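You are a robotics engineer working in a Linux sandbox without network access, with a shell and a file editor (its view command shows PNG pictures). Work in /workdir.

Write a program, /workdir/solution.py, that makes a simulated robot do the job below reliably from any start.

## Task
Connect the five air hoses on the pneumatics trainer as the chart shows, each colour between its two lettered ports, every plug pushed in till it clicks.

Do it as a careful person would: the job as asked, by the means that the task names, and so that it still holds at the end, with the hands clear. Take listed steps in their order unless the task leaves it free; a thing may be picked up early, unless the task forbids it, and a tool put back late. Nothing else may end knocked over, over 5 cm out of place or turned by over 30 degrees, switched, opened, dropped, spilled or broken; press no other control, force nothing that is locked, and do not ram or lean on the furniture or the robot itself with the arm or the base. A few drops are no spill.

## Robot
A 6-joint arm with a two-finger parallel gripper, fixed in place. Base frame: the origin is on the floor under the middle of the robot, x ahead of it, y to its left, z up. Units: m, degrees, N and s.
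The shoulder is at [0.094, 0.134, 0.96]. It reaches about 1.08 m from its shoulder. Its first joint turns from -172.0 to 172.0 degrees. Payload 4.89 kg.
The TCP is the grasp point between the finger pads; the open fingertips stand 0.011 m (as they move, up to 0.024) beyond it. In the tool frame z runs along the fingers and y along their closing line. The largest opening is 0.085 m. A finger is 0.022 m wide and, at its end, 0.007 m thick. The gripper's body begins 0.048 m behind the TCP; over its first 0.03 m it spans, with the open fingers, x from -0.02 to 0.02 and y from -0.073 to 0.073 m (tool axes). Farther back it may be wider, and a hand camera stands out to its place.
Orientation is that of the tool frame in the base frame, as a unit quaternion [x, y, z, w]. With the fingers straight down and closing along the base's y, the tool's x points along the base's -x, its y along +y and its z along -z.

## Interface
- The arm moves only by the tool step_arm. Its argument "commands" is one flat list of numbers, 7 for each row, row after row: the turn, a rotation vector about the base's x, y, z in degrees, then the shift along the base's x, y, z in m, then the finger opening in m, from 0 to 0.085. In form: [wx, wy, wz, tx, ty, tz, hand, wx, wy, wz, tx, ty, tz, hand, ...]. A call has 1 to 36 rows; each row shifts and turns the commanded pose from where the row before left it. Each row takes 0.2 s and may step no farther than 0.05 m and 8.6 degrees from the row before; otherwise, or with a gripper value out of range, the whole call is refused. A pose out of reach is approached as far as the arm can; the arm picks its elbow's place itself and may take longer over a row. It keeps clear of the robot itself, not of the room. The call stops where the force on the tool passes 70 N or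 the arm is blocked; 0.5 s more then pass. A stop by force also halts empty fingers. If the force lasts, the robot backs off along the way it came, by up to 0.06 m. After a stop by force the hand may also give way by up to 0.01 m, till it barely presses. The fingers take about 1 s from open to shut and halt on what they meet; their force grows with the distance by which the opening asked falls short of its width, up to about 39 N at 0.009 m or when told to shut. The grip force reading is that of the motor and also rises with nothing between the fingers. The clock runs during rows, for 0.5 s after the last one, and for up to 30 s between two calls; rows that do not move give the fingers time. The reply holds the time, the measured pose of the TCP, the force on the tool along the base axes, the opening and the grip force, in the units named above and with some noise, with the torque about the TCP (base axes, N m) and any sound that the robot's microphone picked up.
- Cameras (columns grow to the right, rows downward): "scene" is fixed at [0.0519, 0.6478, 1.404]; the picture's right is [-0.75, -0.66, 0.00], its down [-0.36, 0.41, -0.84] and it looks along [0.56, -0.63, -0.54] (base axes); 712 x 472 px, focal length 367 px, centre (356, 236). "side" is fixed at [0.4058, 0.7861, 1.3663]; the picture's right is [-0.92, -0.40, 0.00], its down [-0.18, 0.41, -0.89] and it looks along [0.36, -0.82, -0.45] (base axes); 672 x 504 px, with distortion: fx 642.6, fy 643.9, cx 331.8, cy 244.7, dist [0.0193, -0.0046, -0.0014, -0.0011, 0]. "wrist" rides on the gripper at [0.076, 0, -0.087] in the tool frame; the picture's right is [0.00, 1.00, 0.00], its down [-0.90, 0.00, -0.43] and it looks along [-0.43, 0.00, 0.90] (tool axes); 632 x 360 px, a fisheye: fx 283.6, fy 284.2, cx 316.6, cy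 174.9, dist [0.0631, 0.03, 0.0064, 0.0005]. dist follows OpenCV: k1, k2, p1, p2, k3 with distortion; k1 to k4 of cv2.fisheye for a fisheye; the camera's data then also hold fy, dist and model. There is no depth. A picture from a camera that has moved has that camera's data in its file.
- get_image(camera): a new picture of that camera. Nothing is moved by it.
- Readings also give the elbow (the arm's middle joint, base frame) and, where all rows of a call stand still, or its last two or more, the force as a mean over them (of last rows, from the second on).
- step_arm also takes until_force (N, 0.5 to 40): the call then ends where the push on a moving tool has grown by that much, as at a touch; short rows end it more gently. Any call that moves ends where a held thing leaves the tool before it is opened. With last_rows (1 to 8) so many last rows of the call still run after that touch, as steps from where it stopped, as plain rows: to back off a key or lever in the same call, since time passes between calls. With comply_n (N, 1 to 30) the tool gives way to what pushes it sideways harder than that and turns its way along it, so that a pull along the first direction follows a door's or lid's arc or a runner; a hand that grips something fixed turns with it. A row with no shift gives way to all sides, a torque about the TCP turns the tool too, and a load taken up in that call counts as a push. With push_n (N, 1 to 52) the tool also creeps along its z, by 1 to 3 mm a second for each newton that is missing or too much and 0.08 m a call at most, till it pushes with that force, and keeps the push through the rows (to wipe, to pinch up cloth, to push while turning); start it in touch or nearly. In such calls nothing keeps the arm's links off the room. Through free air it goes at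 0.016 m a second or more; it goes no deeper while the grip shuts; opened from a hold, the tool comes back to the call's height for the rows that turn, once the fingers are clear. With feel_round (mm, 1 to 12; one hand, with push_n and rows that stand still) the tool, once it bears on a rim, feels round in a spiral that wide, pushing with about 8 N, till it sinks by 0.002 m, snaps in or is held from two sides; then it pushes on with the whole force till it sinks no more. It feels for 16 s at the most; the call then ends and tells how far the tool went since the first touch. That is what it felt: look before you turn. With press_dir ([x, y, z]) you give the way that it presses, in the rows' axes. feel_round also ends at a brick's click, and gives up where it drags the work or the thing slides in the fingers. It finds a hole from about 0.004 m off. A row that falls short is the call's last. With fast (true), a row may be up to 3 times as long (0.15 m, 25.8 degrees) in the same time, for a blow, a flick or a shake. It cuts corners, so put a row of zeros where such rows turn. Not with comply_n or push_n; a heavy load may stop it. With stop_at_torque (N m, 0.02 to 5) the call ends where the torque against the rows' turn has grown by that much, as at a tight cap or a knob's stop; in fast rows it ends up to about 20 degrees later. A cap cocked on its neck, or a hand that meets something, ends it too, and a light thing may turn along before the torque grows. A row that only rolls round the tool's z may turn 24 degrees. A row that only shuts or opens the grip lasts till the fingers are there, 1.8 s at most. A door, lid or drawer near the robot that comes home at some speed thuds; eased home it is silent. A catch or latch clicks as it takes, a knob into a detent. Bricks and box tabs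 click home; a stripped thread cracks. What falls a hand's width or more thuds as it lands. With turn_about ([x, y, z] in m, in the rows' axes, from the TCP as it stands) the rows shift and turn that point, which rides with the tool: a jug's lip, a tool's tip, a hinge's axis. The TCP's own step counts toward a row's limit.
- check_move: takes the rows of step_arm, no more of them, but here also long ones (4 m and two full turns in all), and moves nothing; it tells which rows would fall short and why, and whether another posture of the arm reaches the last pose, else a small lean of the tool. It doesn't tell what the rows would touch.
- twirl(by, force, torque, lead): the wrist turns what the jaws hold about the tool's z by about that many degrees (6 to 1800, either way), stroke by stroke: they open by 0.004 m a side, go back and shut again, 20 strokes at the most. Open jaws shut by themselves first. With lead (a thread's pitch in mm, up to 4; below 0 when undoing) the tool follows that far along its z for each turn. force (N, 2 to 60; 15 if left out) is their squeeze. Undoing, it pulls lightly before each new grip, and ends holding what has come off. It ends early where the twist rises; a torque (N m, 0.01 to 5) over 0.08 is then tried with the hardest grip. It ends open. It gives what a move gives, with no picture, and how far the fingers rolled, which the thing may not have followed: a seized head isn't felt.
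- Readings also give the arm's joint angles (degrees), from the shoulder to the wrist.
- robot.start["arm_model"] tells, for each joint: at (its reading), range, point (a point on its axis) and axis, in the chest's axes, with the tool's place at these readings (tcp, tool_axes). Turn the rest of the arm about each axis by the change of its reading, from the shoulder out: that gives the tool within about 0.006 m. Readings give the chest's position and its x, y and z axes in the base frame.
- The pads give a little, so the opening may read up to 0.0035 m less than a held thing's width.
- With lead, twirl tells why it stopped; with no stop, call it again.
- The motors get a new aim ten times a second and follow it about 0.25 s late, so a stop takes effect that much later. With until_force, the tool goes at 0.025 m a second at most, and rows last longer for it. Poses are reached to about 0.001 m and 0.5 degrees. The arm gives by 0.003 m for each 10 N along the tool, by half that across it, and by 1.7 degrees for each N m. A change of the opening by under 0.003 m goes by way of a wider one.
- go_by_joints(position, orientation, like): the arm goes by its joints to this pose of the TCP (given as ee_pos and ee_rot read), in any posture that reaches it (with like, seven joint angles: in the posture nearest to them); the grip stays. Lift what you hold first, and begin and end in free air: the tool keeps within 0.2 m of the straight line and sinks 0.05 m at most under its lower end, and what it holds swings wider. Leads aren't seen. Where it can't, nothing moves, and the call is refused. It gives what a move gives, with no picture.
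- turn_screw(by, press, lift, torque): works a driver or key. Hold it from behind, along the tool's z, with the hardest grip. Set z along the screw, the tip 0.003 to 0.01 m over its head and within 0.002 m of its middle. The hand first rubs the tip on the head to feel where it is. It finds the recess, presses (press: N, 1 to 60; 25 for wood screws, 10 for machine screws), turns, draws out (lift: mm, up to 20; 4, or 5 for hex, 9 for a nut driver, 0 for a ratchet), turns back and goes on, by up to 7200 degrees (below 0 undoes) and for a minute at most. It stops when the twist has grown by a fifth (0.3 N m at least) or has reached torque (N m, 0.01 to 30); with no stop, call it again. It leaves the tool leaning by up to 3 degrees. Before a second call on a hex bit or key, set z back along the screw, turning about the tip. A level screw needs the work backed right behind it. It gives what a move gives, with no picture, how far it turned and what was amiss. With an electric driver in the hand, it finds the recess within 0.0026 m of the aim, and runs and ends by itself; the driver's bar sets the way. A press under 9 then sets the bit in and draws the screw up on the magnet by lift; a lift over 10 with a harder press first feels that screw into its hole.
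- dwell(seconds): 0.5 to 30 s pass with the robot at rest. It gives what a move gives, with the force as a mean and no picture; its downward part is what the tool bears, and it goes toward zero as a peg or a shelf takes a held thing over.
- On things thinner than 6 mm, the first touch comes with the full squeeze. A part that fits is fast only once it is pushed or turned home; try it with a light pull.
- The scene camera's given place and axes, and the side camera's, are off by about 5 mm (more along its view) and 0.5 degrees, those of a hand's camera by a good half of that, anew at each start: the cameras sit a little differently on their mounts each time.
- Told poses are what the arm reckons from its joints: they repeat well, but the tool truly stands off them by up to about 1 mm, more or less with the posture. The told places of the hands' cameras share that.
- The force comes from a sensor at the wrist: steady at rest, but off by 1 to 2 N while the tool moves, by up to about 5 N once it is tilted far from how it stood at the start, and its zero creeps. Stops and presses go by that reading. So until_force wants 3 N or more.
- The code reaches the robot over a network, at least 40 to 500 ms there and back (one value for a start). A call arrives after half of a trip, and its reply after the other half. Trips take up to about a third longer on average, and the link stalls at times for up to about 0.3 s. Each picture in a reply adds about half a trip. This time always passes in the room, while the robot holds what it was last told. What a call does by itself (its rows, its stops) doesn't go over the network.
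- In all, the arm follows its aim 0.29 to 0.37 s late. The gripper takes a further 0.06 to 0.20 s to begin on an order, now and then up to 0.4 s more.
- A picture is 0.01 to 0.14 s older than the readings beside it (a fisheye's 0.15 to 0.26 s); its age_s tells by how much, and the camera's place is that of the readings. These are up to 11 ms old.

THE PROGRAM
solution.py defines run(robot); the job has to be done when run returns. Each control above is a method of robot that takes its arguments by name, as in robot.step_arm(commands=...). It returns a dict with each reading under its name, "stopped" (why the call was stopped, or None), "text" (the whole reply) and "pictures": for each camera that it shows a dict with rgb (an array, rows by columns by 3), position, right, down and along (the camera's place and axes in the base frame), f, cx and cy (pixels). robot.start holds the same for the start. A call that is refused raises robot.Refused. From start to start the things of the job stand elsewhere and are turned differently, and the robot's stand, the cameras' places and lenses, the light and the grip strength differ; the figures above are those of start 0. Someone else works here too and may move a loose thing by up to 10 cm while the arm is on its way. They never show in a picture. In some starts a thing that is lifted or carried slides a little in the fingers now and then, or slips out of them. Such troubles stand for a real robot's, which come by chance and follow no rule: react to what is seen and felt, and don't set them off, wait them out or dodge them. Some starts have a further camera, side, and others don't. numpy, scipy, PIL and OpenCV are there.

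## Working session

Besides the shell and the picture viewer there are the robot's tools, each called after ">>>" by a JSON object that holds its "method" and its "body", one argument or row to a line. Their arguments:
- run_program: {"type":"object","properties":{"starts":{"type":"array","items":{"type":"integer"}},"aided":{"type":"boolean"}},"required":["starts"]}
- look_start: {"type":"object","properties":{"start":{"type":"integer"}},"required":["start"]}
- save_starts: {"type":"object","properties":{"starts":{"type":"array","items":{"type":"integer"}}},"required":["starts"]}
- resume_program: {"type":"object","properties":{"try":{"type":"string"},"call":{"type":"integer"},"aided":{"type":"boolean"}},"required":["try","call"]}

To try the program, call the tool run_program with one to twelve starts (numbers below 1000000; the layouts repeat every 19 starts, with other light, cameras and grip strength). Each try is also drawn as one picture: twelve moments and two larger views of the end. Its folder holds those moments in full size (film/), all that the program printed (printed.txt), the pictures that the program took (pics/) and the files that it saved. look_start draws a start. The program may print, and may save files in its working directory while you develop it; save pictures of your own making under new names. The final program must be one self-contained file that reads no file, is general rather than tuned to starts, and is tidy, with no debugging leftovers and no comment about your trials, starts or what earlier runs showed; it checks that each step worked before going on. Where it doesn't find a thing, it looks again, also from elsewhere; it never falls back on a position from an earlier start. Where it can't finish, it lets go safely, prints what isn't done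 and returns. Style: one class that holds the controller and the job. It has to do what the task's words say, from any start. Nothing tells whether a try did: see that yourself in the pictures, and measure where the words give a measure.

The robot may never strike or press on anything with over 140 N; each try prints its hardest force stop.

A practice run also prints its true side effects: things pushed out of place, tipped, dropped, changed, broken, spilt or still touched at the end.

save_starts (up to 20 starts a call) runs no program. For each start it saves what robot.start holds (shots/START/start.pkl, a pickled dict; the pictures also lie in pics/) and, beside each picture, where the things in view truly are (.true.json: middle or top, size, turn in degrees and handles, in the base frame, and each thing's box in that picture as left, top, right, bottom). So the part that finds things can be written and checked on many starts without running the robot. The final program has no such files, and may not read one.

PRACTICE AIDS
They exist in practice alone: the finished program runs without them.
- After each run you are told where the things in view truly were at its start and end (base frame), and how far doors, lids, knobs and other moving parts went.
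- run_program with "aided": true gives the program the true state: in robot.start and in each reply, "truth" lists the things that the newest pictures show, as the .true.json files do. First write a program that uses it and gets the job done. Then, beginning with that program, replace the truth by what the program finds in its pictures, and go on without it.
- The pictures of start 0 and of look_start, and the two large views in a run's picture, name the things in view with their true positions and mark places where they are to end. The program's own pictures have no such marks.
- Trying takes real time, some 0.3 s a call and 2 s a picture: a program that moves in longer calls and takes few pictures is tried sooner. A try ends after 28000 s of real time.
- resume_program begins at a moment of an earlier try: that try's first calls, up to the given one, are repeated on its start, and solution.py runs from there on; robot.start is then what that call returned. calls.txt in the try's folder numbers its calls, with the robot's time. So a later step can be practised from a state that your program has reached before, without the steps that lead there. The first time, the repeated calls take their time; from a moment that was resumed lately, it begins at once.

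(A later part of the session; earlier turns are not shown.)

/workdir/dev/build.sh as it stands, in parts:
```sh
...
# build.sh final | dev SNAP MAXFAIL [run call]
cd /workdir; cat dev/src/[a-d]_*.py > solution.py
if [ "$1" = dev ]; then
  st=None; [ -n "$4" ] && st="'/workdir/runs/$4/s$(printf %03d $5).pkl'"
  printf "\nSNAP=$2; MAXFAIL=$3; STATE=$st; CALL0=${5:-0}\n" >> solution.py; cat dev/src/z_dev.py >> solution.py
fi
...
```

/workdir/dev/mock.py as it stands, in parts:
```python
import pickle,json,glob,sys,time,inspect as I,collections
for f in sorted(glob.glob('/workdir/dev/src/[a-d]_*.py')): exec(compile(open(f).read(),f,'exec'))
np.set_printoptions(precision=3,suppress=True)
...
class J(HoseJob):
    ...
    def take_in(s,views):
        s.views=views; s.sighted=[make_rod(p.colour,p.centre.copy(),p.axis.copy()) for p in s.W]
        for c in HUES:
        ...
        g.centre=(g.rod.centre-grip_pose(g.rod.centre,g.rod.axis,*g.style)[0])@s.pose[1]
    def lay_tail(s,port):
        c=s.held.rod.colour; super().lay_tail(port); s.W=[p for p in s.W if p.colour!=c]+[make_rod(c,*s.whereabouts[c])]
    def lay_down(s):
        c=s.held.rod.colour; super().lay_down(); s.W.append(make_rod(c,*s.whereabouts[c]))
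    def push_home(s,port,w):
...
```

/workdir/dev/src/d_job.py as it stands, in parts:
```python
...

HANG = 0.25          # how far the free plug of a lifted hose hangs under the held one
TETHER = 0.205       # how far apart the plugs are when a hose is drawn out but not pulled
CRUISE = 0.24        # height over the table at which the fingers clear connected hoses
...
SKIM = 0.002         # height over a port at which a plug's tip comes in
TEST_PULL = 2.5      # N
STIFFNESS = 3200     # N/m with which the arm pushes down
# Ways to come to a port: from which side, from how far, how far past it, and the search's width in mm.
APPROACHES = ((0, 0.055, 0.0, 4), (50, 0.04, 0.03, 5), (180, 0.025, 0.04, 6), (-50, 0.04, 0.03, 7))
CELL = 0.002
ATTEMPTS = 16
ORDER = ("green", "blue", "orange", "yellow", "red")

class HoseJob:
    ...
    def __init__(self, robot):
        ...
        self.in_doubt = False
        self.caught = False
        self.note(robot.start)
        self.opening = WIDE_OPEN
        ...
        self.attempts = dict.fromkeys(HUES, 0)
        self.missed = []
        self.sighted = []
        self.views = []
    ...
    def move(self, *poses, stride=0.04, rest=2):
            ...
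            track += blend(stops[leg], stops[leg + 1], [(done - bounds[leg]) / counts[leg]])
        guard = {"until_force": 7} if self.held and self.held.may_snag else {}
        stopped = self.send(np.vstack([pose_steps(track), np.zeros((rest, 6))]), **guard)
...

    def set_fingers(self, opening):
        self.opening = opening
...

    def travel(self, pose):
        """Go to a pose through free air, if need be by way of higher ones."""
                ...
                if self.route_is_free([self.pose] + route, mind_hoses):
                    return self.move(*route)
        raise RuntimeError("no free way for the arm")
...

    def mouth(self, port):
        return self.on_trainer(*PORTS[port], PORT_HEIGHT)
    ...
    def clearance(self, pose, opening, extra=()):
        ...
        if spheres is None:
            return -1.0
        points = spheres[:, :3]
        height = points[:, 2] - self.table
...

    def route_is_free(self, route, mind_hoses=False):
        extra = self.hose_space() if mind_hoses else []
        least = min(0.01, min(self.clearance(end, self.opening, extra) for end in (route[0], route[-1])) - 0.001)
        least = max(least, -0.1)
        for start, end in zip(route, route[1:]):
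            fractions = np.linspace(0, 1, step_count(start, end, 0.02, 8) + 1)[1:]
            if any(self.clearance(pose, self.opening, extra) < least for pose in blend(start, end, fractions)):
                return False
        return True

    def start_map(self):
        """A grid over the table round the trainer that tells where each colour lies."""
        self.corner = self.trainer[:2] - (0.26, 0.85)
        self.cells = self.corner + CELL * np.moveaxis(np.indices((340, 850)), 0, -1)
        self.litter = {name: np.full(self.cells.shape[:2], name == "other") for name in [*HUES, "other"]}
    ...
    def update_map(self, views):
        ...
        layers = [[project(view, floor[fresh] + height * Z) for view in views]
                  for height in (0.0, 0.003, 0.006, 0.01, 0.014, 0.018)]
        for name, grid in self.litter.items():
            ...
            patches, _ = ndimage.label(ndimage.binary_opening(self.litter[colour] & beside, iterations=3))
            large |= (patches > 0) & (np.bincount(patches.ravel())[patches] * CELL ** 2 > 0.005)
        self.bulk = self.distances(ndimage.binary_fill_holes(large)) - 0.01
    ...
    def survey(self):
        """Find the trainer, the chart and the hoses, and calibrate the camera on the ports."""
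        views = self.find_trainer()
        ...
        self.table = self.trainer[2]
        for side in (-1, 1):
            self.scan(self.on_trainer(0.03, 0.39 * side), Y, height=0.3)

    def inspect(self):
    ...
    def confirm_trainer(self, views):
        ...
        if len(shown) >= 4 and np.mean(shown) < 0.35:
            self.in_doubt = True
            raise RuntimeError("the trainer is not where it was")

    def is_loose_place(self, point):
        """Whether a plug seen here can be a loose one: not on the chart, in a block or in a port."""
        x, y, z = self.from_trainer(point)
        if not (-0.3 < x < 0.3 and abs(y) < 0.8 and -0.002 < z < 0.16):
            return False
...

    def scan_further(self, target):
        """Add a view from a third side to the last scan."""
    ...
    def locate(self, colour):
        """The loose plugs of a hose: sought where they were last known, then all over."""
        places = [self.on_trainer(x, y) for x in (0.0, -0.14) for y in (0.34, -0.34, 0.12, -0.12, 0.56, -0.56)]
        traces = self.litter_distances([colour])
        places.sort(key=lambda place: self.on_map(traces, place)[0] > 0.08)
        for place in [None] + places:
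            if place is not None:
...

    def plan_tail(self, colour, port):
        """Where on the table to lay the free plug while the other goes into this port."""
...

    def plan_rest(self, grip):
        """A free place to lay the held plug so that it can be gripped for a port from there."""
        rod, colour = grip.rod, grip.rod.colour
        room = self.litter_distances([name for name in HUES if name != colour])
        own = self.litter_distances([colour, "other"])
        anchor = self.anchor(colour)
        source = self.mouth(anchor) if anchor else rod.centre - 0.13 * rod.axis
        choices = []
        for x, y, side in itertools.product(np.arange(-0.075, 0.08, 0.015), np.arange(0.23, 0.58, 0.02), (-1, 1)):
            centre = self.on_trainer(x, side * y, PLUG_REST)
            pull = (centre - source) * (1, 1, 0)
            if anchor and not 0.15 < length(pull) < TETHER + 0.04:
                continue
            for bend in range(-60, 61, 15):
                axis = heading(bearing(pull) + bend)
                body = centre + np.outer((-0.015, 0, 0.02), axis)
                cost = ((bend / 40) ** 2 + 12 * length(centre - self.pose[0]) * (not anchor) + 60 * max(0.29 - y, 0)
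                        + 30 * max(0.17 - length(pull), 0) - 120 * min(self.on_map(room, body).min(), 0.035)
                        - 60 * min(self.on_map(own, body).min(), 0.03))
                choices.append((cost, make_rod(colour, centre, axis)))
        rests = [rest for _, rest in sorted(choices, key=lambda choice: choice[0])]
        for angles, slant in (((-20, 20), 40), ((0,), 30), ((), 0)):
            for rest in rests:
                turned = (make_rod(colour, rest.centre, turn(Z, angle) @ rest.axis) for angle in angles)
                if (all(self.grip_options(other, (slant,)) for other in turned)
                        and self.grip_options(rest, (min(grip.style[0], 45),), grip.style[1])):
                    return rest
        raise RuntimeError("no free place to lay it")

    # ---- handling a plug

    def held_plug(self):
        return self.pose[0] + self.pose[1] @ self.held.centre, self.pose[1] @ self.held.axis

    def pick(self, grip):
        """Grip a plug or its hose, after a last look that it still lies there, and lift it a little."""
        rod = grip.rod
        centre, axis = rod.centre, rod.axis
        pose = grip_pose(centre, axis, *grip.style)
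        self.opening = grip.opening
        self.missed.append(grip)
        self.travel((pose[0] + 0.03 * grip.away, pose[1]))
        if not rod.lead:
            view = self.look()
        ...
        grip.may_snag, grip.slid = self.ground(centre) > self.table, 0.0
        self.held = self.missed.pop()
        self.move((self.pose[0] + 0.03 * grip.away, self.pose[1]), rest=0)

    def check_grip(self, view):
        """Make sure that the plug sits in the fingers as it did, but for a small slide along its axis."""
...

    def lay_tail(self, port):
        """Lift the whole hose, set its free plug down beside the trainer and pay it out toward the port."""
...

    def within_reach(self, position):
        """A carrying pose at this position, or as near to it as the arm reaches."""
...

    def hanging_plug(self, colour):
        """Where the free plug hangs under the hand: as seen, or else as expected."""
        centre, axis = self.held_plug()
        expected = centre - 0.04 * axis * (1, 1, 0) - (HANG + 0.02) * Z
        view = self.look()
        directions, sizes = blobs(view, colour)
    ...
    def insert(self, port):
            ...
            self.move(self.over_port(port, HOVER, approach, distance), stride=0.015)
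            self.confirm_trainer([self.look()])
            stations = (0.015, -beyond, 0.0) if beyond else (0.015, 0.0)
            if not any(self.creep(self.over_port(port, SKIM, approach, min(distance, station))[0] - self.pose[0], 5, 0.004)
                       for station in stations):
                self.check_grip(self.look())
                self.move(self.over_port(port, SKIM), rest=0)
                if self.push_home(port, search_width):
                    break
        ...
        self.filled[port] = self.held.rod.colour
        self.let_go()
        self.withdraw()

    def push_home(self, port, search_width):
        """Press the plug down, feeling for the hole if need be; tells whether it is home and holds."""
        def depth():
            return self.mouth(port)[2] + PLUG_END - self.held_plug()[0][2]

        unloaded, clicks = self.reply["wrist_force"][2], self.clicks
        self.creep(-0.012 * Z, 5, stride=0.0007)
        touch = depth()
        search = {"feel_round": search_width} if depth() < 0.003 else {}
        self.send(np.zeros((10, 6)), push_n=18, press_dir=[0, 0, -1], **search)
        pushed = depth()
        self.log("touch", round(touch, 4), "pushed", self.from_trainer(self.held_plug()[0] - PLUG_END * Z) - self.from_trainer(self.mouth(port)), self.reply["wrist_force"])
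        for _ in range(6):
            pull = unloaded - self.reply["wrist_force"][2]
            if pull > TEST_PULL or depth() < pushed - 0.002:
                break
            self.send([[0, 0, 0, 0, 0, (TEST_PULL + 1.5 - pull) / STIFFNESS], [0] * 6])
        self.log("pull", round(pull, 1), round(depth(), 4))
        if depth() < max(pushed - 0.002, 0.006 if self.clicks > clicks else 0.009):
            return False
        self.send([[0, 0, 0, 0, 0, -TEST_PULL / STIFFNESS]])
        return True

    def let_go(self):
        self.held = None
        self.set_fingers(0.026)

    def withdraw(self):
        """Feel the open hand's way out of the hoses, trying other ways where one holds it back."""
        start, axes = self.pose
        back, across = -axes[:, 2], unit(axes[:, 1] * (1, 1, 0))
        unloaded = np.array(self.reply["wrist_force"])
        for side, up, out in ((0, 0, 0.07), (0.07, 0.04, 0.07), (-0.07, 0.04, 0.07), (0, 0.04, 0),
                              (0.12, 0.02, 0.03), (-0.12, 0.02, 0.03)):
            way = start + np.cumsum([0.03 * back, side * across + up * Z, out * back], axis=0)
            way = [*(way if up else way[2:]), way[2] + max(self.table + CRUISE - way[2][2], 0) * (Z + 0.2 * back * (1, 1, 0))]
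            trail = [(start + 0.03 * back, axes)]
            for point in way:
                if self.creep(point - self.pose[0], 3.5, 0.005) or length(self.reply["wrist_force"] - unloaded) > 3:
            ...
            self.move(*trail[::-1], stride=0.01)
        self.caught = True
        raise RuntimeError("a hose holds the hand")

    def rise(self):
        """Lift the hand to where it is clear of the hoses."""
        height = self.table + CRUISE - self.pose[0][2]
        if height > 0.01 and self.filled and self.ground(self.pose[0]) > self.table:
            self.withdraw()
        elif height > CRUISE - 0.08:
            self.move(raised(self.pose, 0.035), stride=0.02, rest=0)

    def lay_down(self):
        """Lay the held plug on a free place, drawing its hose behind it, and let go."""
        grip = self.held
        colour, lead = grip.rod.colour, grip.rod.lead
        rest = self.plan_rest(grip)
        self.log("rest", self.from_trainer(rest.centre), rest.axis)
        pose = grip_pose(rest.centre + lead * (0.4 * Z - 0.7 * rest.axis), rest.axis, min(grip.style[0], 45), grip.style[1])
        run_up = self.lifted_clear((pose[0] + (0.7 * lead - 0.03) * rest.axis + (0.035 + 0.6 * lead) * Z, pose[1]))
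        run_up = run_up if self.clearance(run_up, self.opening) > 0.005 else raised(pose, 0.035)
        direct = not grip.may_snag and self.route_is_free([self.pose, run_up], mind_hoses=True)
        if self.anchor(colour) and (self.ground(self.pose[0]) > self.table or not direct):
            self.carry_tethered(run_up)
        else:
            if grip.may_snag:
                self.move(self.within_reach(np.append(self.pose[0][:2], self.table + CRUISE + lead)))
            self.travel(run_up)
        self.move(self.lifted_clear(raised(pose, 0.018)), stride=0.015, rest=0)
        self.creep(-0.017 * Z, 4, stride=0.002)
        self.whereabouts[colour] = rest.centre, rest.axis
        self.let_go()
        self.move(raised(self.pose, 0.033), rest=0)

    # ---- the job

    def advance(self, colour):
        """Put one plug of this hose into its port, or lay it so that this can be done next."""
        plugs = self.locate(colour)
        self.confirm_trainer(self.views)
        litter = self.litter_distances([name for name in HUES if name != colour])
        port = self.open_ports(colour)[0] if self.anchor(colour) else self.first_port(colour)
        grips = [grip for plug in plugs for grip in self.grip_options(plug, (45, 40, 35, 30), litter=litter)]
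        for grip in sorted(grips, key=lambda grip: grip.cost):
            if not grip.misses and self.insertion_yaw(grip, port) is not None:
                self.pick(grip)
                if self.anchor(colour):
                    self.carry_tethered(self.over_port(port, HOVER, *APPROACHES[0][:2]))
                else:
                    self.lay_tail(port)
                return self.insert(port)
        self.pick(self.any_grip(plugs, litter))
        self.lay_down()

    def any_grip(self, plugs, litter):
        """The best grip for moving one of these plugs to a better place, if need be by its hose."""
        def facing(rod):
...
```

View /workdir/v/m.png

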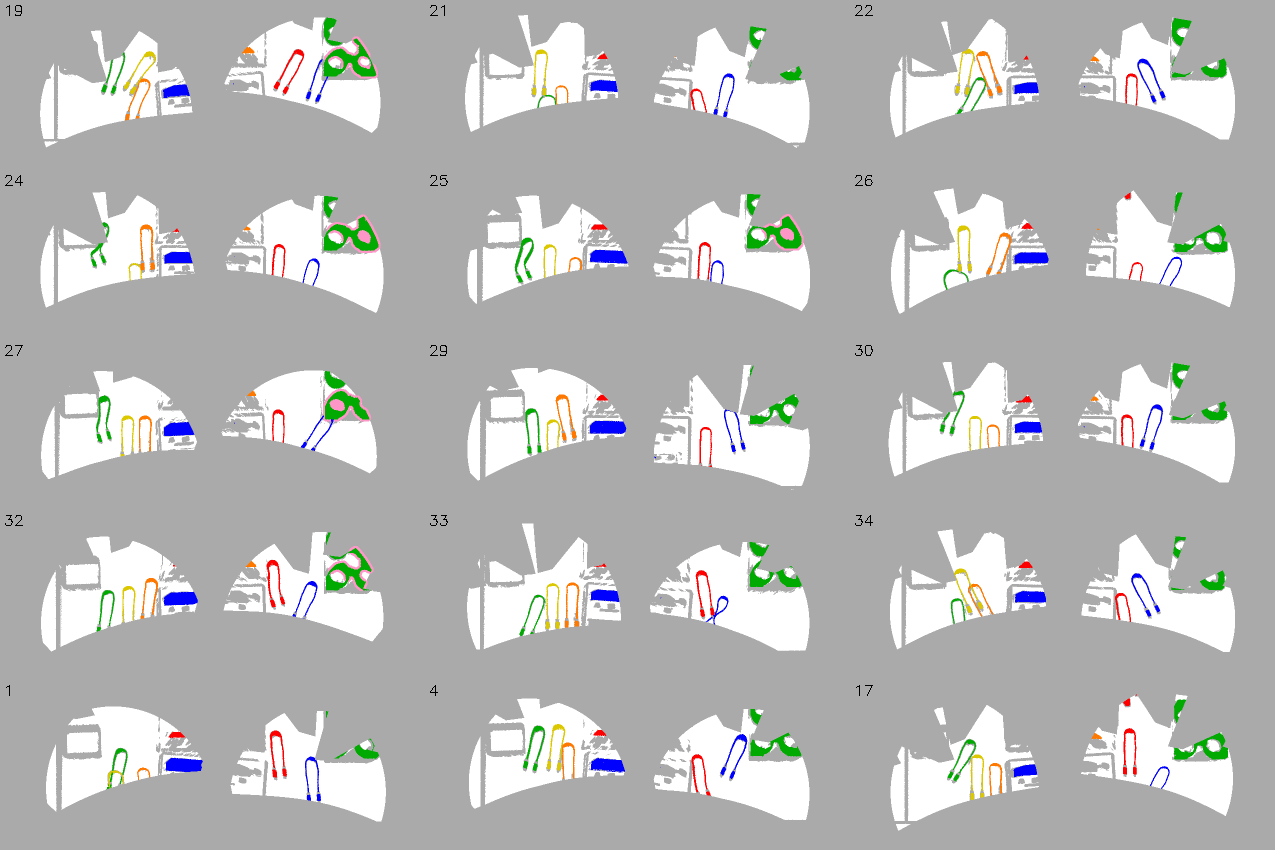

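```bash
cd /workdir && cat > dev/ed.py <<'E'
import re
class F:
    def __init__(s,p): s.p='/workdir/dev/src/'+p; s.t=open(s.p).read()
    def sub(s,a,b):
        assert s.t.count(a)==1,(s.t.count(a),a); s.t=s.t.replace(a,b)
    def span(s,name):
        m=re.search(r'^( *)def %s\('%name,s.t,re.M); n=re.compile(r'^ {0,%d}(def |class |# ----)'%len(m[1]),re.M).search(s.t,m.end())
        return m.start(),n.start() if n else len(s.t),len(m[1])
    def fn(s,name,new):
        a,b,ind=s.span(name); gap=len(s.t[a:b])-len(s.t[a:b].rstrip('\n')); s.t=s.t[:a]+(new.strip('\n')+'\n'*gap if new else '')+s.t[b:]
    def save(s): open(s.p,'w').write(s.t)
E
python3 - <<'E'
import sys; sys.path.insert(0,'/workdir/dev'); from ed import F
f=F('d_job.py')
f.sub('''HANG = 0.25          # how far the free plug of a lifted hose hangs under the held one
''','''HANG = 0.31          # how far the free plug of a lifted hose hangs under a level held one
SPAN = 0.29          # how far apart the plugs of a parked hose lie
''')
f.sub('''        self.caught = False
''','')
f.sub('''        self.missed = []
''','''        self.rests = {colour: [] for colour in HUES}
        self.unmapped = {-1, 1}
        self.missed = []
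''')
f.sub('''    def travel(self, pose):''','''    def travel(self, pose, stride=0.04):''')
f.sub('return self.move(*route)','return self.move(*route, stride=stride)')
f.sub('''    def mouth(self, port):''','''    def side_of(self, point):
        return 1 if self.from_trainer(point)[1] > 0 else -1

    def mouth(self, port):''')
f.sub('''self.trainer[:2] - (0.26, 0.85)''','''self.trainer[:2] - (0.26, 0.9)''')
f.sub('(340, 850)','(340, 900)')
f.sub('0.01, 0.014, 0.018)]','0.01, 0.014, 0.018, 0.024)]')
f.sub('CELL ** 2 > 0.005','CELL ** 2 > 0.003')
f.sub('''        """Find the trainer, the chart and the hoses, and calibrate the camera on the ports."""''','''        """Find the trainer and the chart, and calibrate the camera on the ports."""''')
f.sub('''        for side in (-1, 1):
            self.scan(self.on_trainer(0.03, 0.39 * side), Y, height=0.3)
''','')
f.sub('''    def scan_further(self, target):''','''    def scan_sides(self):
        """Map the table on those sides of the trainer where something may have changed."""
        for side in sorted(self.unmapped, key=lambda side: side != self.side_of(self.pose[0])):
            self.take_in([self.look_from(self.on_trainer(x, side * y, 0.3), self.on_trainer(x + 0.03, side * y))
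                          for x, y in ((-0.13, 0.3), (-0.13, 0.55), (0.03, 0.55), (0.03, 0.33))])
            self.unmapped.remove(side)

    def scan_further(self, target):''')
f.sub('''        places = [self.on_trainer(x, y) for x in (0.0, -0.14) for y in (0.34, -0.34, 0.12, -0.12, 0.56, -0.56)]
        traces = self.litter_distances([colour])
        places.sort(key=lambda place: self.on_map(traces, place)[0] > 0.08)
''','''        places = [self.on_trainer(x, y) for x in (-0.03, -0.15) for y in (0.34, -0.34, 0.12, -0.12, 0.56, -0.56, 0.75)]
        places.sort(key=lambda place: length(place - self.pose[0]))
''')
f.sub('abs(y) < 0.8 and','abs(y) < 0.9 and')
f.fn('plan_tail','''
    def lane(self, port, angle=0):
        """Where the free plug is to lie while its mate goes into a port, and the line that it may stray along."""
        axis = heading(self.trainer[3] + np.sign(PORTS[port][1]) * (90 - angle))
        centre = self.mouth(port) + (PLUG_REST - PORT_HEIGHT) * Z + TETHER * axis
        return centre, axis, centre + np.outer(np.linspace(-0.06, 0.04, 8), axis)

    def plan_tail(self, colour, port):
        """The best place for the free plug while the other goes into this port, and the hoses in its way."""
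        rooms = {name: self.litter_distances([name]) for name in HUES if name != colour}
        choices = []
        for angle in range(-30, 31, 5):
            centre, axis, line = self.lane(port, angle)
            gaps = {name: self.on_map(room, line) for name, room in rooms.items()}
            in_the_way = [name for name in gaps if gaps[name].min() < 0.035 and not self.anchor(name)]
            free = np.minimum(np.min(list(gaps.values()), axis=0), 0.045).mean()
            awkward = sum(not self.grip_options(make_rod(colour, centre - short * axis, axis), (45,))
                          for short in (0, 0.025))
            x = self.from_trainer(centre)[0]
            cost = abs(angle) / 40 + 10 * abs(x) + 10 * (x < -0.07) - 30 * free + 2 * awkward + len(in_the_way)
            choices.append((cost, make_rod(colour, centre, axis), in_the_way))
        return min(choices, key=lambda choice: choice[0])[1:]
''')
f.fn('plan_rest','''
    def plan_rest(self, grip):
        """A free place, not tried before, for a plug whose mate is in a port."""
        colour = grip.rod.colour
        room = self.litter_distances([name for name in HUES if name != colour])
        choices = []
        for x, y, side in itertools.product(np.arange(-0.075, 0.08, 0.015), np.arange(0.23, 0.42, 0.02), (-1, 1)):
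            centre = self.on_trainer(x, side * y, PLUG_REST)
            pull = (centre - self.mouth(self.anchor(colour))) * (1, 1, 0)
            if not 0.15 < length(pull) < TETHER + 0.04:
                continue
            repeats = sum(length(centre - earlier) < 0.035 for earlier in self.rests[colour])
            for bend in range(-45, 46, 15):
                axis = heading(bearing(pull) + bend)
                free = self.on_map(room, centre + np.outer((-0.035, -0.015, 0, 0.02), axis)).min()
                cost = ((bend / 30) ** 2 + 60 * max(0.29 - y, 0) + 30 * abs(length(pull) - TETHER) + 10 * abs(x)
                        + 1.5 * repeats - 120 * min(free, 0.035))
                choices.append((cost, make_rod(colour, centre, axis)))
        return self.handy_rest([rest for _, rest in sorted(choices, key=lambda choice: choice[0])], grip)

    def plan_parking(self, grip):
        """A place for a plug with free table behind it for its whole hose, out of the other hoses' way."""
        colour = grip.rod.colour
        others = [name for name in HUES if name != colour]
        places = np.array([self.on_trainer(x, side * y, PLUG_REST) for x, y, side in itertools.product(
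            np.arange(-0.085, 0.13, 0.02), np.arange(0.29, 0.8, 0.025), (-1, 1))])
        ways = np.array([heading(self.trainer[3] + angle) for angle in range(0, 360, 10)])
        centres, axes = np.repeat(places, len(ways), axis=0), np.tile(ways, (len(places), 1))
        stations = np.linspace(-SPAN - 0.02, 0.02, 18)
        lines = centres[:, None] + stations[:, None] * axes[:, None]
        x, y, _ = np.moveaxis(self.from_trainer(lines), -1, 0)
        allowed = np.all((x > -0.09) & (x < 0.25) & (np.abs(y) > 0.26) & (np.abs(y) < 0.85), axis=1)
        things = self.distances(self.litter["other"] & (self.litter_distances([colour]) > 0.018))
        ends = lines[:, np.abs(stations + SPAN / 2) > SPAN / 2 - 0.04]
        cost = (length(centres - grip.rod.centre) / 2 + np.abs(y).max(axis=1)
                - 100 * np.minimum(self.on_map(self.litter_distances(others), lines).min(axis=1), 0.055)
                - 100 * np.minimum(self.on_map(self.bulk, lines).min(axis=1), 0.06)
                - 100 * np.minimum(self.on_map(things, ends).min(axis=1), 0.03))
        for name in others:
            if not self.anchor(name):
                lane = self.lane(self.first_port(name))[2]
                cost -= 40 * np.minimum(length(lines[:, :, None] - lane).min(axis=(1, 2)), 0.06)
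        order = [index for index in np.argsort(cost) if allowed[index]
                 and self.reaches(lines[index, 0] + (HANG + 0.06) * Z)]
        return self.handy_rest([make_rod(colour, centres[index], axes[index]) for index in order], grip)

    def handy_rest(self, rests, grip):
        """The first of these places where the held plug can be laid and then gripped for a port."""
        for angles, slant in (((-20, 20), 40), ((0,), 30), ((), 0)):
            for rest in rests:
                turned = (make_rod(rest.colour, rest.centre, turn(Z, angle) @ rest.axis) for angle in angles)
                if (all(self.grip_options(other, (slant,)) for other in turned)
                        and self.grip_options(rest, (min(grip.style[0], 45),), grip.style[1])):
                    return rest
        raise RuntimeError("no free place to lay it")
''')
f.sub('''        self.held = self.missed.pop()
''','''        self.held = self.missed.pop()
''')
f.sub('''        self.missed.append(grip)
''','''        self.missed.append(grip)
        self.unmapped.add(self.side_of(centre))
''')
f.fn('check_grip','''
    def check_grip(self, views):
        """Make sure that the plug sits in the fingers as it did, but for a small slide along its axis."""
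        grip = self.held
        readings = [plug_marks(view, grip.rod.colour, *plug) for view, plug in views]
        self.log("marks", [marks is not None and (marks - MARKS).round(4) * 1000 for marks in readings])
        if all(marks is None for marks in readings):
            raise RuntimeError("the plug does not show between the fingers")
        slides = [np.median(marks - MARKS) for marks in readings
                  if marks is not None and np.ptp(marks - MARKS) < 0.003]
        slide = min(slides, key=abs, default=0.0)
        if abs(slide) > 0.002:
            grip.centre = grip.centre + slide * grip.axis
            grip.slid += slide
        if not -0.003 < grip.slid < 0.006:
            raise RuntimeError("the plug has slid in the fingers")
''')
f.fn('lay_tail','''
    def draw_out(self):
        """Draw a hose that runs under something out level, so that it slides round any leg there.

        Returns the point over which the hose can be lifted.
        """
        start, axes = self.pose
        hose = self.litter[self.held.rod.colour] & (length(self.cells - start[:2]) < 0.22) & (self.bulk > -0.008)
        covered = hose & (self.bulk < 0.02)
        if not covered.any():
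            return start
        hook = np.append(self.cells[covered].mean(axis=0), self.table + 0.08)
        outward = bearing(start - hook)
        spread = 20 * np.sign(wrap(outward - bearing(self.cells[hose].mean(axis=0) - hook[:2])))
        for angle in sorted(range(-60, 61, 10), key=lambda angle: abs(angle - spread)):
            way = heading(outward + angle)
            end = hook + (SPAN + 0.08) * way, axes
            if self.clearance(end, self.opening) > 0.01 and self.route_is_free([self.pose, end], mind_hoses=True):
                self.log("draw", hook, outward, spread, angle)
                self.move(end, stride=0.01)
                return hook + 0.14 * way
        raise RuntimeError("there is no room to draw the hose out")

    def stand_tail(self, landing):
        """Lift the whole hose and lower it until its free plug touches the table at landing."""
        grip = self.held
        start = self.draw_out()
        self.litter[grip.rod.colour][:] = False
        self.unmapped.add(self.side_of(landing))
        hang = HANG + 0.045 * (hand_axes(0, 25) @ grip.axis)[2] - grip.rod.lead
        top = self.table + hang + 0.06
        landing = np.append(landing[:2], top)
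        stops = [np.append(start[:2], top), landing - 0.05 * heading(0.7 * bearing(landing))]
        sides = self.from_trainer(np.array(stops))[:, 1]
        if sides[0] * sides[1] < 0 or abs(sides[0]) < 0.22:
            height = hang + (CRUISE - 0.04 if self.filled else 0.12)
            stops[1:1] = [self.on_trainer(-0.05, side, height) for side in np.clip(sides, -0.33, 0.33)]
        first = self.within_reach(0.7 * self.pose[0] + 0.3 * start + 0.08 * Z)
        self.move(first, *map(self.within_reach, stops), stride=0.025, rest=6)
        grip.may_snag = False
        hanging = self.hanging_plug(hang)
        shift = (landing - hanging) * (1, 1, 0)
        touchdown = self.pose[0] + shift + (self.table + PLUG_END - 0.005 - hanging[2]) * Z
        self.move(self.within_reach(self.pose[0] + shift), self.within_reach(touchdown), stride=0.015, rest=0)

    def lay_tail(self, tail, port):
        """Set the free plug down beside the trainer and pay the hose out toward the port."""
        self.log("tail", port, self.from_trainer(tail.centre))
        self.stand_tail(tail.centre + 0.035 * tail.axis)
        self.whereabouts[tail.colour] = tail.centre, tail.axis
        end = self.over_port(port, HOVER, *APPROACHES[0][:2])
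        parts = np.linspace(0, 1, 9)[1:]
        drop = self.pose[0][2] - end[0][2]
        sagging = [raised(pose, drop * (part - np.interp(part, (0, 0.125, 0.6, 1), (0, 0.15, 0.88, 1))))
                   for pose, part in zip(blend(self.pose, end, parts), parts)]
        self.move(*map(self.lifted_clear, sagging[:-1]), end, stride=0.015, rest=0)
''')
f.sub('''    def hanging_plug(self, colour):
        """Where the free plug hangs under the hand: as seen, or else as expected."""
        centre, axis = self.held_plug()
        expected = centre - 0.04 * axis * (1, 1, 0) - (HANG + 0.02) * Z
''','''    def hanging_plug(self, hang):
        """Where the free plug hangs this far under the hand: as seen, or else as expected."""
        colour = self.held.rod.colour
        centre, axis = self.held_plug()
        expected = centre - 0.04 * axis * (1, 1, 0) - hang * Z
''')
f.sub('''    def within_reach(self, position):''','''    def reaches(self, position):
        return arm_spheres(self.arm, position, hand_axes(0.7 * bearing(position - self.arm.base), 40)) is not None

    def within_reach(self, position):''')
f.sub('''            self.confirm_trainer([self.look()])
''','''            first_look = self.look(), self.held_plug()
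            self.confirm_trainer(first_look[:1])
''')
f.sub('self.check_grip(self.look())','self.check_grip([first_look, (self.look(), self.held_plug())])')
f.fn('push_home','''
    def push_home(self, port, search_width):
        """Press the plug down, feeling for the hole if need be; tells whether it is home and holds."""
        def depth():
            return self.mouth(port)[2] + PLUG_END - self.held_plug()[0][2]

        def load():
            return self.reply["wrist_force"] - unloaded

        def press(**search):
            self.send(np.zeros((10, 6)), push_n=PUSH, press_dir=[0, 0, -1], **search)

        unloaded, clicks = np.array(self.reply["wrist_force"]), self.clicks
        self.creep(-0.014 * Z, 9, stride=0.0007)
        self.log("touch", round(depth(), 4), load())
        if self.clicks == clicks and depth() < 0.0035:
            self.send([np.append(np.zeros(3), 0.003 * Z), np.zeros(6)])
            press(feel_round=search_width)
            if depth() > 0.005:
                self.send([np.append(np.zeros(3), load() * (0.5, 0.5, 0) / STIFFNESS), np.zeros(6)])
        if depth() > 0.003:
            press()
        pushed = depth()
        self.log("pushed", self.from_trainer(self.held_plug()[0] - PLUG_END * Z) - self.from_trainer(self.mouth(port)), load(), self.clicks - clicks)
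        for _ in range(6):
            if -load()[2] > TEST_PULL or depth() < pushed - 0.002:
                break
            self.send([np.append(np.zeros(3), (TEST_PULL + 1.5 + load()[2]) / STIFFNESS * Z), np.zeros(6)])
        self.log("pull", load(), round(depth(), 4))
        if depth() < max(pushed - 0.002, 0.006 if self.clicks > clicks else 0.009):
            return False
        self.send([np.append(np.zeros(3), -TEST_PULL / STIFFNESS * Z)])
        return True
''')
f.t=f.t.replace('self.send([np.append(np.zeros(3), 0.003 * Z), np.zeros(6)])','self.nudge(0.003 * Z)').replace('self.send([np.append(np.zeros(3), load() * (0.5, 0.5, 0) / STIFFNESS), np.zeros(6)])','self.nudge(load() * (0.5, 0.5, 0) / STIFFNESS)').replace('self.send([np.append(np.zeros(3), (TEST_PULL + 1.5 + load()[2]) / STIFFNESS * Z), np.zeros(6)])','self.nudge((TEST_PULL + 1.5 + load()[2]) / STIFFNESS * Z)').replace('self.send([np.append(np.zeros(3), -TEST_PULL / STIFFNESS * Z)])','self.nudge(-TEST_PULL / STIFFNESS * Z)')
f.sub('''    def set_fingers(self, opening):''','''    def nudge(self, shift):
        self.send([np.append(np.zeros(3), shift), np.zeros(6)])

    def set_fingers(self, opening):''')
f.sub('TEST_PULL = 2.5      # N\n','PUSH = 18            # N\nTEST_PULL = 2.5      # N\n')
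f.sub('''            trail = [(start + 0.03 * back, axes)]
''','''            if side and not self.route_is_free([(point, axes) for point in way]):
                continue
            trail = [(start + 0.03 * back, axes)]
''')
f.sub('''        self.caught = True
        raise RuntimeError("a hose holds the hand")
''','''        self.in_doubt = True
        if self.creep((self.table + CRUISE + 0.1 - self.pose[0][2]) * Z, 14, 0.004):
            raise RuntimeError("a hose holds the hand")
''')
f.fn('rise','''
    def rise(self):
        """Open the hand and lift it to where it is clear of the hoses."""
        if self.held or self.opening < 0.01:
            self.let_go()
        height = self.pose[0][2] - self.table
        if height < CRUISE - 0.01 and any(box_distance(box, self.pose[0]) < 0.19 for box in self.hose_space()):
            self.withdraw()
        elif height < 0.12:
            self.move(raised(self.pose, 0.035), stride=0.02, rest=0)
''')
f.sub('''        self.let_go()
        self.withdraw()
''','''        self.rise()
''')
f.fn('lay_down','''
    def lay_down(self):
        """Lay the held plug on a free place, drawing its hose out behind it, and let go."""
        grip = self.held
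        colour, lead = grip.rod.colour, grip.rod.lead
        slant, facing, _, setback, _ = grip.style
        rest = self.plan_rest(grip) if self.anchor(colour) else self.plan_parking(grip)
        self.log("rest", self.from_trainer(rest.centre), rest.axis)
        self.rests[colour].append(rest.centre)
        pose = grip_pose(rest.centre + lead * (0.4 * Z - 0.7 * rest.axis), rest.axis, min(slant, 45), facing, 0, setback)
        run_up = self.lifted_clear((pose[0] + (0.7 * lead - 0.03) * rest.axis + (0.035 + 0.6 * lead) * Z, pose[1]))
        run_up = run_up if self.clearance(run_up, self.opening) > 0.005 else raised(pose, 0.035)
        if not self.anchor(colour):
            self.stand_tail(rest.centre - SPAN * rest.axis)
            self.travel(run_up, stride=0.02)
        else:
            beside = self.ground(self.pose[0]) == self.table and not grip.may_snag
            grip.may_snag = True
            if beside and self.route_is_free([self.pose, run_up], mind_hoses=True):
                self.move(run_up)
            else:
                self.carry_tethered(run_up)
        self.move(self.lifted_clear(raised(pose, 0.018)), stride=0.015, rest=0)
        self.creep(-0.017 * Z, 4, stride=0.002)
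        self.whereabouts[colour] = rest.centre, rest.axis
        self.rise()

    def set_down_here(self):
        """Lower what is held as far as there is room, and let go."""
        if self.held:
            drops = np.arange(0, 0.6, 0.005)
            drop = next((down for down in drops if self.clearance(raised(self.pose, -down), 0.026) < 0.012), 0)
            self.creep(-drop * Z, 4, stride=0.004)
            self.let_go()
''')
a=f.t.rindex('    def set_down_here(self):'); b=f.t.index('    def next_colour(self):'); f.t=f.t[:a]+f.t[b:]
f.sub('{"until_force": 7}','{"until_force": 6}')
f.fn('advance','''
    def advance(self, colour):
        """Put one plug of this hose into its port, or take a step that prepares for it."""
        port, tail = self.open_ports(colour)[0], None
        if not self.anchor(colour):
            port = self.first_port(colour)
            self.unmapped.add(self.side_of(self.mouth(port)))
            self.scan_sides()
            tail, in_the_way = self.plan_tail(colour, port)
            for other in in_the_way:
                if self.clearings[other] < 2:
                    self.clearings[other] += 1
                    self.log("aside", other)
                    return self.relay(self.locate(other))
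        plugs = self.locate(colour)
        self.confirm_trainer(self.views)
        litter = self.litter_distances([name for name in HUES if name != colour])
        grips = [grip for plug in plugs for grip in self.grip_options(plug, (45, 40, 35, 30), litter=litter)
                 if not grip.misses and grip.pinch < 0.03 * (1 + len(self.rests[colour]))]
        for grip in sorted(grips, key=lambda grip: grip.cost):
            if self.insertion_yaw(grip, port) is not None:
                self.pick(grip)
                if tail:
                    self.lay_tail(tail, port)
                else:
                    self.carry_tethered(self.over_port(port, HOVER, *APPROACHES[0][:2]))
                return self.insert(port)
        return self.relay(plugs)
''')
f.sub('''    def any_grip(self, plugs, litter):
        """The best grip for moving one of these plugs to a better place, if need be by its hose."""
''','''    def relay(self, plugs):
        """Move one of these plugs to a better place, gripping it if need be by its hose."""
''')
f.sub('''        grips = [grip for plug in plugs for grip in self.grip_options(
            plug, (0, 15, -15, 30, -30, 45, 60, 75), facing(plug), setbacks=(0.003, -0.008, 0.014), litter=litter)]
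        if all(grip.misses for grip in grips):''','''        litter = self.litter_distances([name for name in HUES if name != plugs[0].colour])
        grips = [grip for plug in plugs for grip in self.grip_options(
            plug, (0, 15, -15, 30, -30, 45, 60, 75), facing(plug), setbacks=(0.003, -0.008, 0.011), litter=litter)]
        if all(grip.misses or grip.pinch > 0.1 for grip in grips):''')
f.sub('''        return min(grips, key=lambda grip: grip.cost)
''','''        self.pick(min(grips, key=lambda grip: grip.cost))
        self.lay_down()
''')
f.sub('''        self.rests = {''','''        self.clearings = dict.fromkeys(HUES, 0)
        self.rests = {''')
f.fn('recover','''
    def attempt(self, step, *arguments):
        """Run a step and tell whether it worked."""
        try:
            step(*arguments)
        except (RuntimeError, self.robot.Refused) as trouble:
            print(f"Setback: {trouble}")
            return False
        return True

    def recover(self):
        """After a failed step: put down what is held and get the hand clear."""
        if self.held and not self.attempt(self.lay_down):
            self.attempt(self.set_down_here)
        self.attempt(self.rise)
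''')
f.fn('connect_all','''
    def connect_all(self):
        while colour := self.next_colour():
            self.attempts[colour] += 1
            if not self.attempt(self.advance, colour):
                self.recover()
            if self.in_doubt or not self.next_colour():
                self.attempt(self.inspect)
''')
f.sub('''        try:
            self.connect_all()
        except (RuntimeError, self.robot.Refused) as trouble:
            print(f"Stopped: {trouble}")
            self.set_down_here()
''','''        if any(self.attempt(self.survey) for _ in range(3)):
            self.connect_all()
''')
f.sub('ATTEMPTS = 16','ATTEMPTS = 20'); f.sub('self.attempts[colour] // 8','2 * self.attempts[colour] // ATTEMPTS')
f.save()
f=F('a_head.py'); f.sub('[-0.0232, -0.013, 0.0142]','[-0.0236, -0.0136, 0.0138]'); f.save()
f=F('z_dev.py')
f.sub('''        try: super().advance(colour)
        except RuntimeError as e:
            s.log('!!! FAIL', e); s.snap(); s.fails += 1
            if s.fails > MAXFAIL: raise KeyError('too many failures')
            raise
''','''        super().advance(colour)
    def attempt(s, step, *a):
        def logged(*a):
            try: step(*a)
            except (RuntimeError, s.robot.Refused) as e:
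                s.log('!!! FAIL', step.__name__, e); s.snap(); s.fails += 1
                if s.fails > MAXFAIL: raise KeyError('too many failures')
                raise
        return super().attempt(logged, *a)
''')
f.save()
E
sed -i 's#^cd /workdir; cat dev/src/\[a-d\]_\*.py > solution.py#cd /workdir; cat dev/src/[a-d]_*.py > solution.py; [ "$1" = final ] \&\& sed -i "/self\\.log(/d" solution.py#' dev/build.sh; cat dev/build.sh | sed -n 3p
python3 - <<'E'
p='/workdir/dev/mock.py'; s=open(p).read()
s=s.replace("def lay_tail(s,port):\n        c=s.held.rod.colour; super().lay_tail(port)","def lay_tail(s,tail,port):\n        c=s.held.rod.colour; super().lay_tail(tail,port)")
s=s.replace("c=s.held.rod.colour; super().lay_down(); s.W.append(make_rod(c,*s.whereabouts[c]))","""c=s.held.rod.colour; super().lay_down(); p,a=s.whereabouts[c]
        if not s.anchor(c): s.W=[q for q in s.W if q.colour!=c]+[make_rod(c,p-SPAN*a,-a)]; l=s.from_trainer(p); s.story+=f'{c[0]}({l[0]:.2f},{l[1]:.2f},{bearing(a):.0f})'
        s.W.append(make_rod(c,p,a))""")
s=s.replace("s.views=views; s.sighted","s.litter['other'][:]=False; s.views=views; s.sighted")
open(p,'w').write(s)
E
(python3 dev/mock.py 0 0 2 4 6 8 > /tmp/a.txt 2>&1 & python3 dev/mock.py 0 1 3 7 13 16 > /tmp/b.txt 2>&1; wait; cat /tmp/a.txt /tmp/b.txt | cut -c1-330)
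```

```text
cd /workdir; cat dev/src/[a-d]_*.py > solution.py; [ "$1" = final ] && sed -i "/self\.log(/d" solution.py
0 [ 0.735 -0.063]  0_g(-0.07,0.57,155) 45J 45C 0_o(-0.07,0.57,155) 0_b(-0.07,-0.29,95) 45B 45H 45D 45K 15_y(-0.01,0.29,-75) 45F 45G 0_r(-0.07,0.29,-175) 45A 45E {} {}  28s
2 [ 0.701 -0.06 ]  0_r(-0.09,-0.42,86) 0_b(-0.09,0.47,-94) 45J 45C 0_y(-0.03,0.42,-94) 45B 45H 45D 45K 45F 45G 45A 45E {} {}  32s
4 [ 0.786 -0.006]  0_r(-0.09,-0.42,85) 0_g(-0.05,-0.29,105) 45J 45C 0_o(-0.05,-0.29,105) 0_b(-0.09,0.29,-95) 45B 45H 45D 45K 0_y(-0.07,0.29,-95) 45F 45G 45A 45E {} {}  38s
6 [0.745 0.031]  0_b(-0.08,-0.42,90) 0_g(-0.03,-0.37,90) 45J 45C 0_o(-0.03,-0.37,90) 45B 45H 0_r(-0.08,-0.29,90) 45D 45K 0_y(-0.07,0.29,-110) 45F 45G 45A 45E {} {}  40s
8 [ 0.85  -0.059]  0_r(-0.08,0.39,-87) -15_g(-0.08,0.29,-97) 45J 45C 0_y(-0.07,0.62,103) 0_o(-0.04,0.59,103) 0_b(-0.08,0.29,-87) 45B 45H 0_o(-0.04,0.59,103) 0_o(-0.04,0.59,103) 45D 45K 45F 45G 45A 45E {} {}  56s
1 [0.795 0.096]  0_g(-0.08,-0.49,86) 45J 45C 35B 45H 35D 45K 0_y(-0.06,-0.29,126) 45F 45G 0_r(-0.07,-0.42,-154) 45A 45E {} {}  23s
3 [ 0.688 -0.07 ]  0_r(0.11,0.49,-50) 45J 45C 40B 45H 35D 45K 30F 45G 45A 45E {} {}  22s
7 [0.706 0.089]  0_r(0.08,-0.57,-110) 45J 45C 0_o(-0.06,-0.52,90) 45B 45H 45D 45K 0_y(-0.01,0.29,-80) 45F 45G 45A 45E {} {}  33s
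  withdraw G 0_ [ 0.903 -0.248  0.976] [-0. -0. -1.]
13 [0.79  0.044]  0_b(-0.08,-0.39,90) 0_g(-0.03,-0.29,90) 45J 45C 0_y(-0.08,0.32,-90) 0_o(-0.03,-0.29,90) 45B 45H 45D 45K 45F 45G 0_r(0.11,-0.29,50) {'withdraw': -1.0} {'withdraw': 12} {'Setback: no free way for the arm', 'Not done: no plug in A, E'} 44s
16 [ 0.754 -0.114]  0_r(-0.08,-0.29,88) 30J 45C 0_b(-0.02,0.44,-82) 45B 45H 45D 45K 45F 45G 45A 45E {} {}  28s
```

```bash
cd /workdir && python3 - <<'E'
import sys; sys.path.insert(0,'/workdir/dev'); from ed import F
f=F('d_job.py')
f.fn('route_is_free','''
    def route_is_free(self, route, mind_hoses=False):
        """Whether the way stays within reach and comes no closer to anything than its ends are."""
        extra = self.hose_space() if mind_hoses else []
        poses = (pose for start, end in zip(route, route[1:])
                 for pose in blend(start, end, np.linspace(0, 1, step_count(start, end, 0.02, 8) + 1)))
        gaps = itertools.dropwhile(lambda gap: gap == OUT_OF_REACH,
                                   (self.clearance(pose, self.opening, extra) for pose in poses))
        least = min(0.011, next(gaps, OUT_OF_REACH), self.clearance(route[-1], self.opening, extra))
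        return least > OUT_OF_REACH and all(gap > least - 0.001 for gap in gaps)
''')
f.sub('            return -1.0\n','            return OUT_OF_REACH\n')
f.sub('CELL = 0.002\n','CELL = 0.002\nOUT_OF_REACH = -1.0\n')
f.sub('''            way = [*(way if up else way[2:]), way[2] + max(self.table + CRUISE - way[2][2], 0) * (Z + 0.2 * back * (1, 1, 0))]
''','''            top = way[2] + max(self.table + CRUISE - way[2][2], 0) * (Z + 0.2 * back * (1, 1, 0))
            tops = top - np.outer(np.arange(0, 0.2, 0.01), heading(bearing(top - self.arm.base)))
            top = next((point for point in tops if self.clearance((point, axes), self.opening) > 0.005), top)
            way = [*(way if up else way[2:]), top]
''')
f.sub('''        allowed = np.all((x > -0.09) & (x < 0.25)''','''        allowed = np.all((x > -0.085 - 0.12 * stations) & (x < 0.25)''')
f.sub('np.arange(-0.085, 0.13, 0.02)','np.arange(-0.08, 0.13, 0.02)')
f.sub('''        cost = (length(centres - grip.rod.centre) / 2 + np.abs(y).max(axis=1)
                - 100 * np.minimum(self.on_map(self.litter_distances(others), lines).min(axis=1), 0.055)
''','''        room = self.on_map(self.litter_distances(others), lines).min(axis=1)
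        repeats = sum(length(centres - earlier) < 0.06 for earlier in self.rests[colour])
        cost = (length(centres - grip.rod.centre) / 2 + np.abs(y).max(axis=1) + repeats - 100 * np.minimum(room, 0.055)
''')
f.sub('''        return self.handy_rest([make_rod(colour, centres[index], axes[index]) for index in order], grip)''','''        return self.handy_rest([make_rod(colour, centres[index], axes[index], room[index]) for index in order], grip)''')
f.sub('''whole hose, out of the other hoses' way."""''','''whole hose; its score is the gap to other hoses."""''')
f.sub('return self.relay(self.locate(other))','return self.relay(self.locate(other), needs_room=True)')
f.sub('def relay(self, plugs):','def relay(self, plugs, needs_room=False):')
f.sub('''        self.pick(min(grips, key=lambda grip: grip.cost))
        self.lay_down()
''','''        grip = min(grips, key=lambda grip: grip.cost)
        if not needs_room or self.plan_parking(grip).score > 0.035:
            self.pick(grip)
            self.lay_down()
''')
f.save()
E
(python3 dev/mock.py 0 0 2 4 6 8 > /tmp/a.txt 2>&1 & python3 dev/mock.py 0 1 3 7 13 16 > /tmp/b.txt 2>&1; wait; cat /tmp/a.txt /tmp/b.txt | cut -c1-330); (python3 dev/mock.py 1 8 > /tmp/a.txt 2>&1 & python3 dev/mock.py 1 3 > /tmp/b.txt 2>&1; wait; cat /tmp/a.txt /tmp/b.txt | cut -c1-600); dev/build.sh dev 1 8
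```

```text
0 [ 0.735 -0.063]  0_g(-0.06,0.52,165) 45J 45C 0_o(-0.06,0.52,165) 0_b(-0.06,0.47,165) 45B 45H 45D 45K 15_y(0.00,0.29,-85) 45F 45G 0_r(-0.06,0.32,175) 45A 45E {} {}  43s
2 [ 0.701 -0.06 ]  0_r(-0.08,-0.39,96) 0_b(0.02,-0.29,86) 45J 45C 0_y(-0.08,0.39,-114) 45B 45H 45D 45K 45F 45G 45A 45E {} {}  42s
4 [ 0.786 -0.006]  0_r(-0.08,-0.39,95) 0_g(-0.04,-0.29,105) 45J 45C 0_o(-0.04,-0.29,105) 0_b(-0.08,-0.29,105) 45B 45H 45D 45K 0_y(-0.04,-0.29,105) 45F 45G 45A 45E {} {}  46s
6 [0.745 0.031]  0_b(-0.08,-0.39,100) 0_r(0.02,-0.29,90) 0_g(-0.08,0.34,-100) 45J 45C 0_o(-0.08,0.34,-100) 0_y(-0.04,0.29,-100) 45B 45H 0_r(-0.06,-0.29,120) 45D 45K 45F 45G 45A 45E {} {}  53s
8 [ 0.85  -0.059]  -15_g(-0.08,0.34,-97) 45J 45C 0_y(-0.08,0.64,103) 0_b(-0.06,0.62,103) 0_b(-0.06,0.62,103) 0_b(-0.08,0.34,-97) 45B 45H 0_o(-0.04,0.59,103) 45D 45K 45F 45G 0_r(-0.08,0.29,-107) 45A 45E {} {}  64s
1 [0.795 0.096]  0_g(-0.08,-0.77,-114) 45J 45C 35B 45H 35D 45K 0_y(-0.06,-0.29,126) 45F 45G 0_r(-0.06,-0.42,-154) 45A 45E {} {}  36s
3 [ 0.688 -0.07 ]  0_r(-0.08,0.49,-100) 45J 45C 40B 45H 35D 45K 30F 45G 45A 45E {} {}  25s
7 [0.706 0.089]  0_r(0.08,-0.57,-110) 45J 45C 0_o(-0.08,0.32,-100) 45B 45H 45D 45K 0_y(-0.02,0.29,-90) 45F 45G 45A 45E {} {}  35s
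13 [0.79  0.044]  0_b(-0.08,-0.37,100) 0_g(-0.04,-0.29,100) 45J 45C 0_y(-0.04,-0.29,100) 0_o(-0.08,0.57,110) 45B 45H 0_r(-0.08,-0.37,100) 45D 45K 45F 45G 45A 45E {} {}  52s
  withdraw -30_ [ 0.722 -0.504  0.965] [ 0.157  0.475 -0.866]
16 [ 0.754 -0.114]  30J 0_ 15_ 45C 0_b(-0.08,0.44,-102) 45B 45H 45D 45_ -30_ 0_ 0_ 35K 45F 45G 30A 45E {'withdraw': -1.0} {'withdraw': 3}  43s
8 [ 0.85  -0.059]  -15_g(-0.08,0.34,-97) 45_g(-0.08,0.34,-97) 45J 45_ 45C 0_y(-0.08,0.64,103) 0_b(-0.06,0.62,103) 0_b(-0.06,0.62,103) 0_b(-0.08,0.34,-97) 45_b(-0.06,0.64,103) 0_o(-0.04,0.59,103) 0_o(-0.08,0.34,-97) 45_o(-0.08,0.67,103) 30_o(-0.04,0.59,103) 45D 45_ 45K 0_r(-0.04,0.59,103) 0_r(-0.08,0.34,-97) 45_r(-0.04,0.59,103) 45A 45_ 45E {'<genexpr>': -0.003} {'<genexpr>': 2} {'Not done: no plug in B, F, G, H', 'Setback: its plugs cannot be gripped'} 127s
  withdraw  40_ [ 0.654 -0.43   0.95 ] [-0.22   0.604 -0.766]
3 [ 0.688 -0.07 ]  0_r(-0.08,0.49,-100) 45_g(-0.02,0.44,-100) 45J 45_ 45C 40_b(-0.06,-0.29,110) 45B 45_ 45H 35_o(-0.06,-0.32,-170) 45D 45_ 45K 30_y(0.00,0.29,-90) 45F 45_ 45G 45_r(-0.06,0.32,170) 45A 45_ 45E {'withdraw': -1.0, '<genexpr>': -0.006} {'withdraw': 6, '<genexpr>': 6}  41s
```

```bash
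cd /workdir && python3 - <<'E'
import sys; sys.path.insert(0,'/workdir/dev'); from ed import F
f=F('d_job.py')
f.fn('handy_rest','''
    def handy_rest(self, choices, grip):
        """The best of these (cost, place) for the held plug, counting how well it can be gripped there again."""
        best, least = None, np.inf
        for cost, rest in sorted(choices, key=lambda choice: choice[0]):
            for penalty, angles, slant in ((0, (-20, 20), 40), (1.2, (-8, 8), 30), (6, (), 0)):
                turned = (make_rod(rest.colour, rest.centre, turn(Z, angle) @ rest.axis) for angle in angles)
                if (cost + penalty < least and all(self.grip_options(other, (slant,)) for other in turned)
                        and self.grip_options(rest, (min(grip.style[0], 45),), grip.style[1])):
                    best, least = rest, cost + penalty
        if best is None:
            raise RuntimeError("no free place to lay it")
        return best
''')
f.sub('self.handy_rest([rest for _, rest in sorted(choices, key=lambda choice: choice[0])], grip)','self.handy_rest(choices, grip)')
f.sub('''        order = [index for index in np.argsort(cost) if allowed[index]
                 and self.reaches(lines[index, 0] + (HANG + 0.06) * Z)]
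        return self.handy_rest([make_rod(colour, centres[index], axes[index], room[index]) for index in order], grip)''',
'''        return self.handy_rest([(cost[k], make_rod(colour, centres[k], axes[k], room[k]))
                                for k in np.flatnonzero(allowed) if self.reaches(lines[k, 1] + HANG * Z)], grip)''')
f.sub('''            tops = top - np.outer(np.arange(0, 0.2, 0.01), heading(bearing(top - self.arm.base)))
            top = next((point for point in tops if self.clearance((point, axes), self.opening) > 0.005), top)
            way = [*(way if up else way[2:]), top]
''','''            way = [self.drawn_in(point, axes) for point in [*(way if up else way[2:]), top]]
''')
f.sub('''    def reaches(self, position):''','''    def drawn_in(self, position, axes):
        """The position, brought as much nearer to the arm's base as it takes to reach it."""
        nearer = position - np.outer(np.arange(0, 0.2, 0.005), heading(bearing(position - self.arm.base)))
        return next((point for point in nearer if arm_spheres(self.arm, point, axes) is not None), position)

    def reaches(self, position):''')
f.save()
E
(python3 dev/mock.py 0 0 8 > /tmp/a.txt 2>&1 & python3 dev/mock.py 0 13 16 > /tmp/b.txt 2>&1; wait; cat /tmp/a.txt /tmp/b.txt | cut -c1-330); dev/build.sh dev 1 8
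```

```text
0 [ 0.735 -0.063]  0_g(-0.06,0.47,-165) 40J 45C 0_o(-0.06,0.47,-165) 0_b(-0.08,-0.29,115) 40B 45H 40D 45K 15_y(-0.06,0.47,-165) 40F 45G 0_r(-0.06,0.32,175) 45A 45E {} {}  40s
8 [ 0.85  -0.059]  0_r(-0.08,0.42,-97) -15_g(-0.08,0.32,-97) 45J 45C 0_y(-0.04,0.37,-97) 0_o(0.00,0.29,-97) 0_b(-0.08,0.29,-97) 45B 45H 40D 45K 40F 45G 40A 45E {} {}  34s
13 [0.79  0.044]  0_b(-0.08,-0.37,100) 0_g(-0.04,-0.29,100) 45J 45C 0_y(-0.08,0.29,-100) 0_o(-0.04,-0.29,100) 45B 45H 45D 45K 45F 45G 0_r(0.02,-0.29,80) 45A 45E {} {}  44s
16 [ 0.754 -0.114]  0_r(-0.08,-0.32,98) 30J 45C 0_b(-0.08,0.44,-112) 45B 45H 45D 45K 45F 45G 40A 45E {} {}  22s
```

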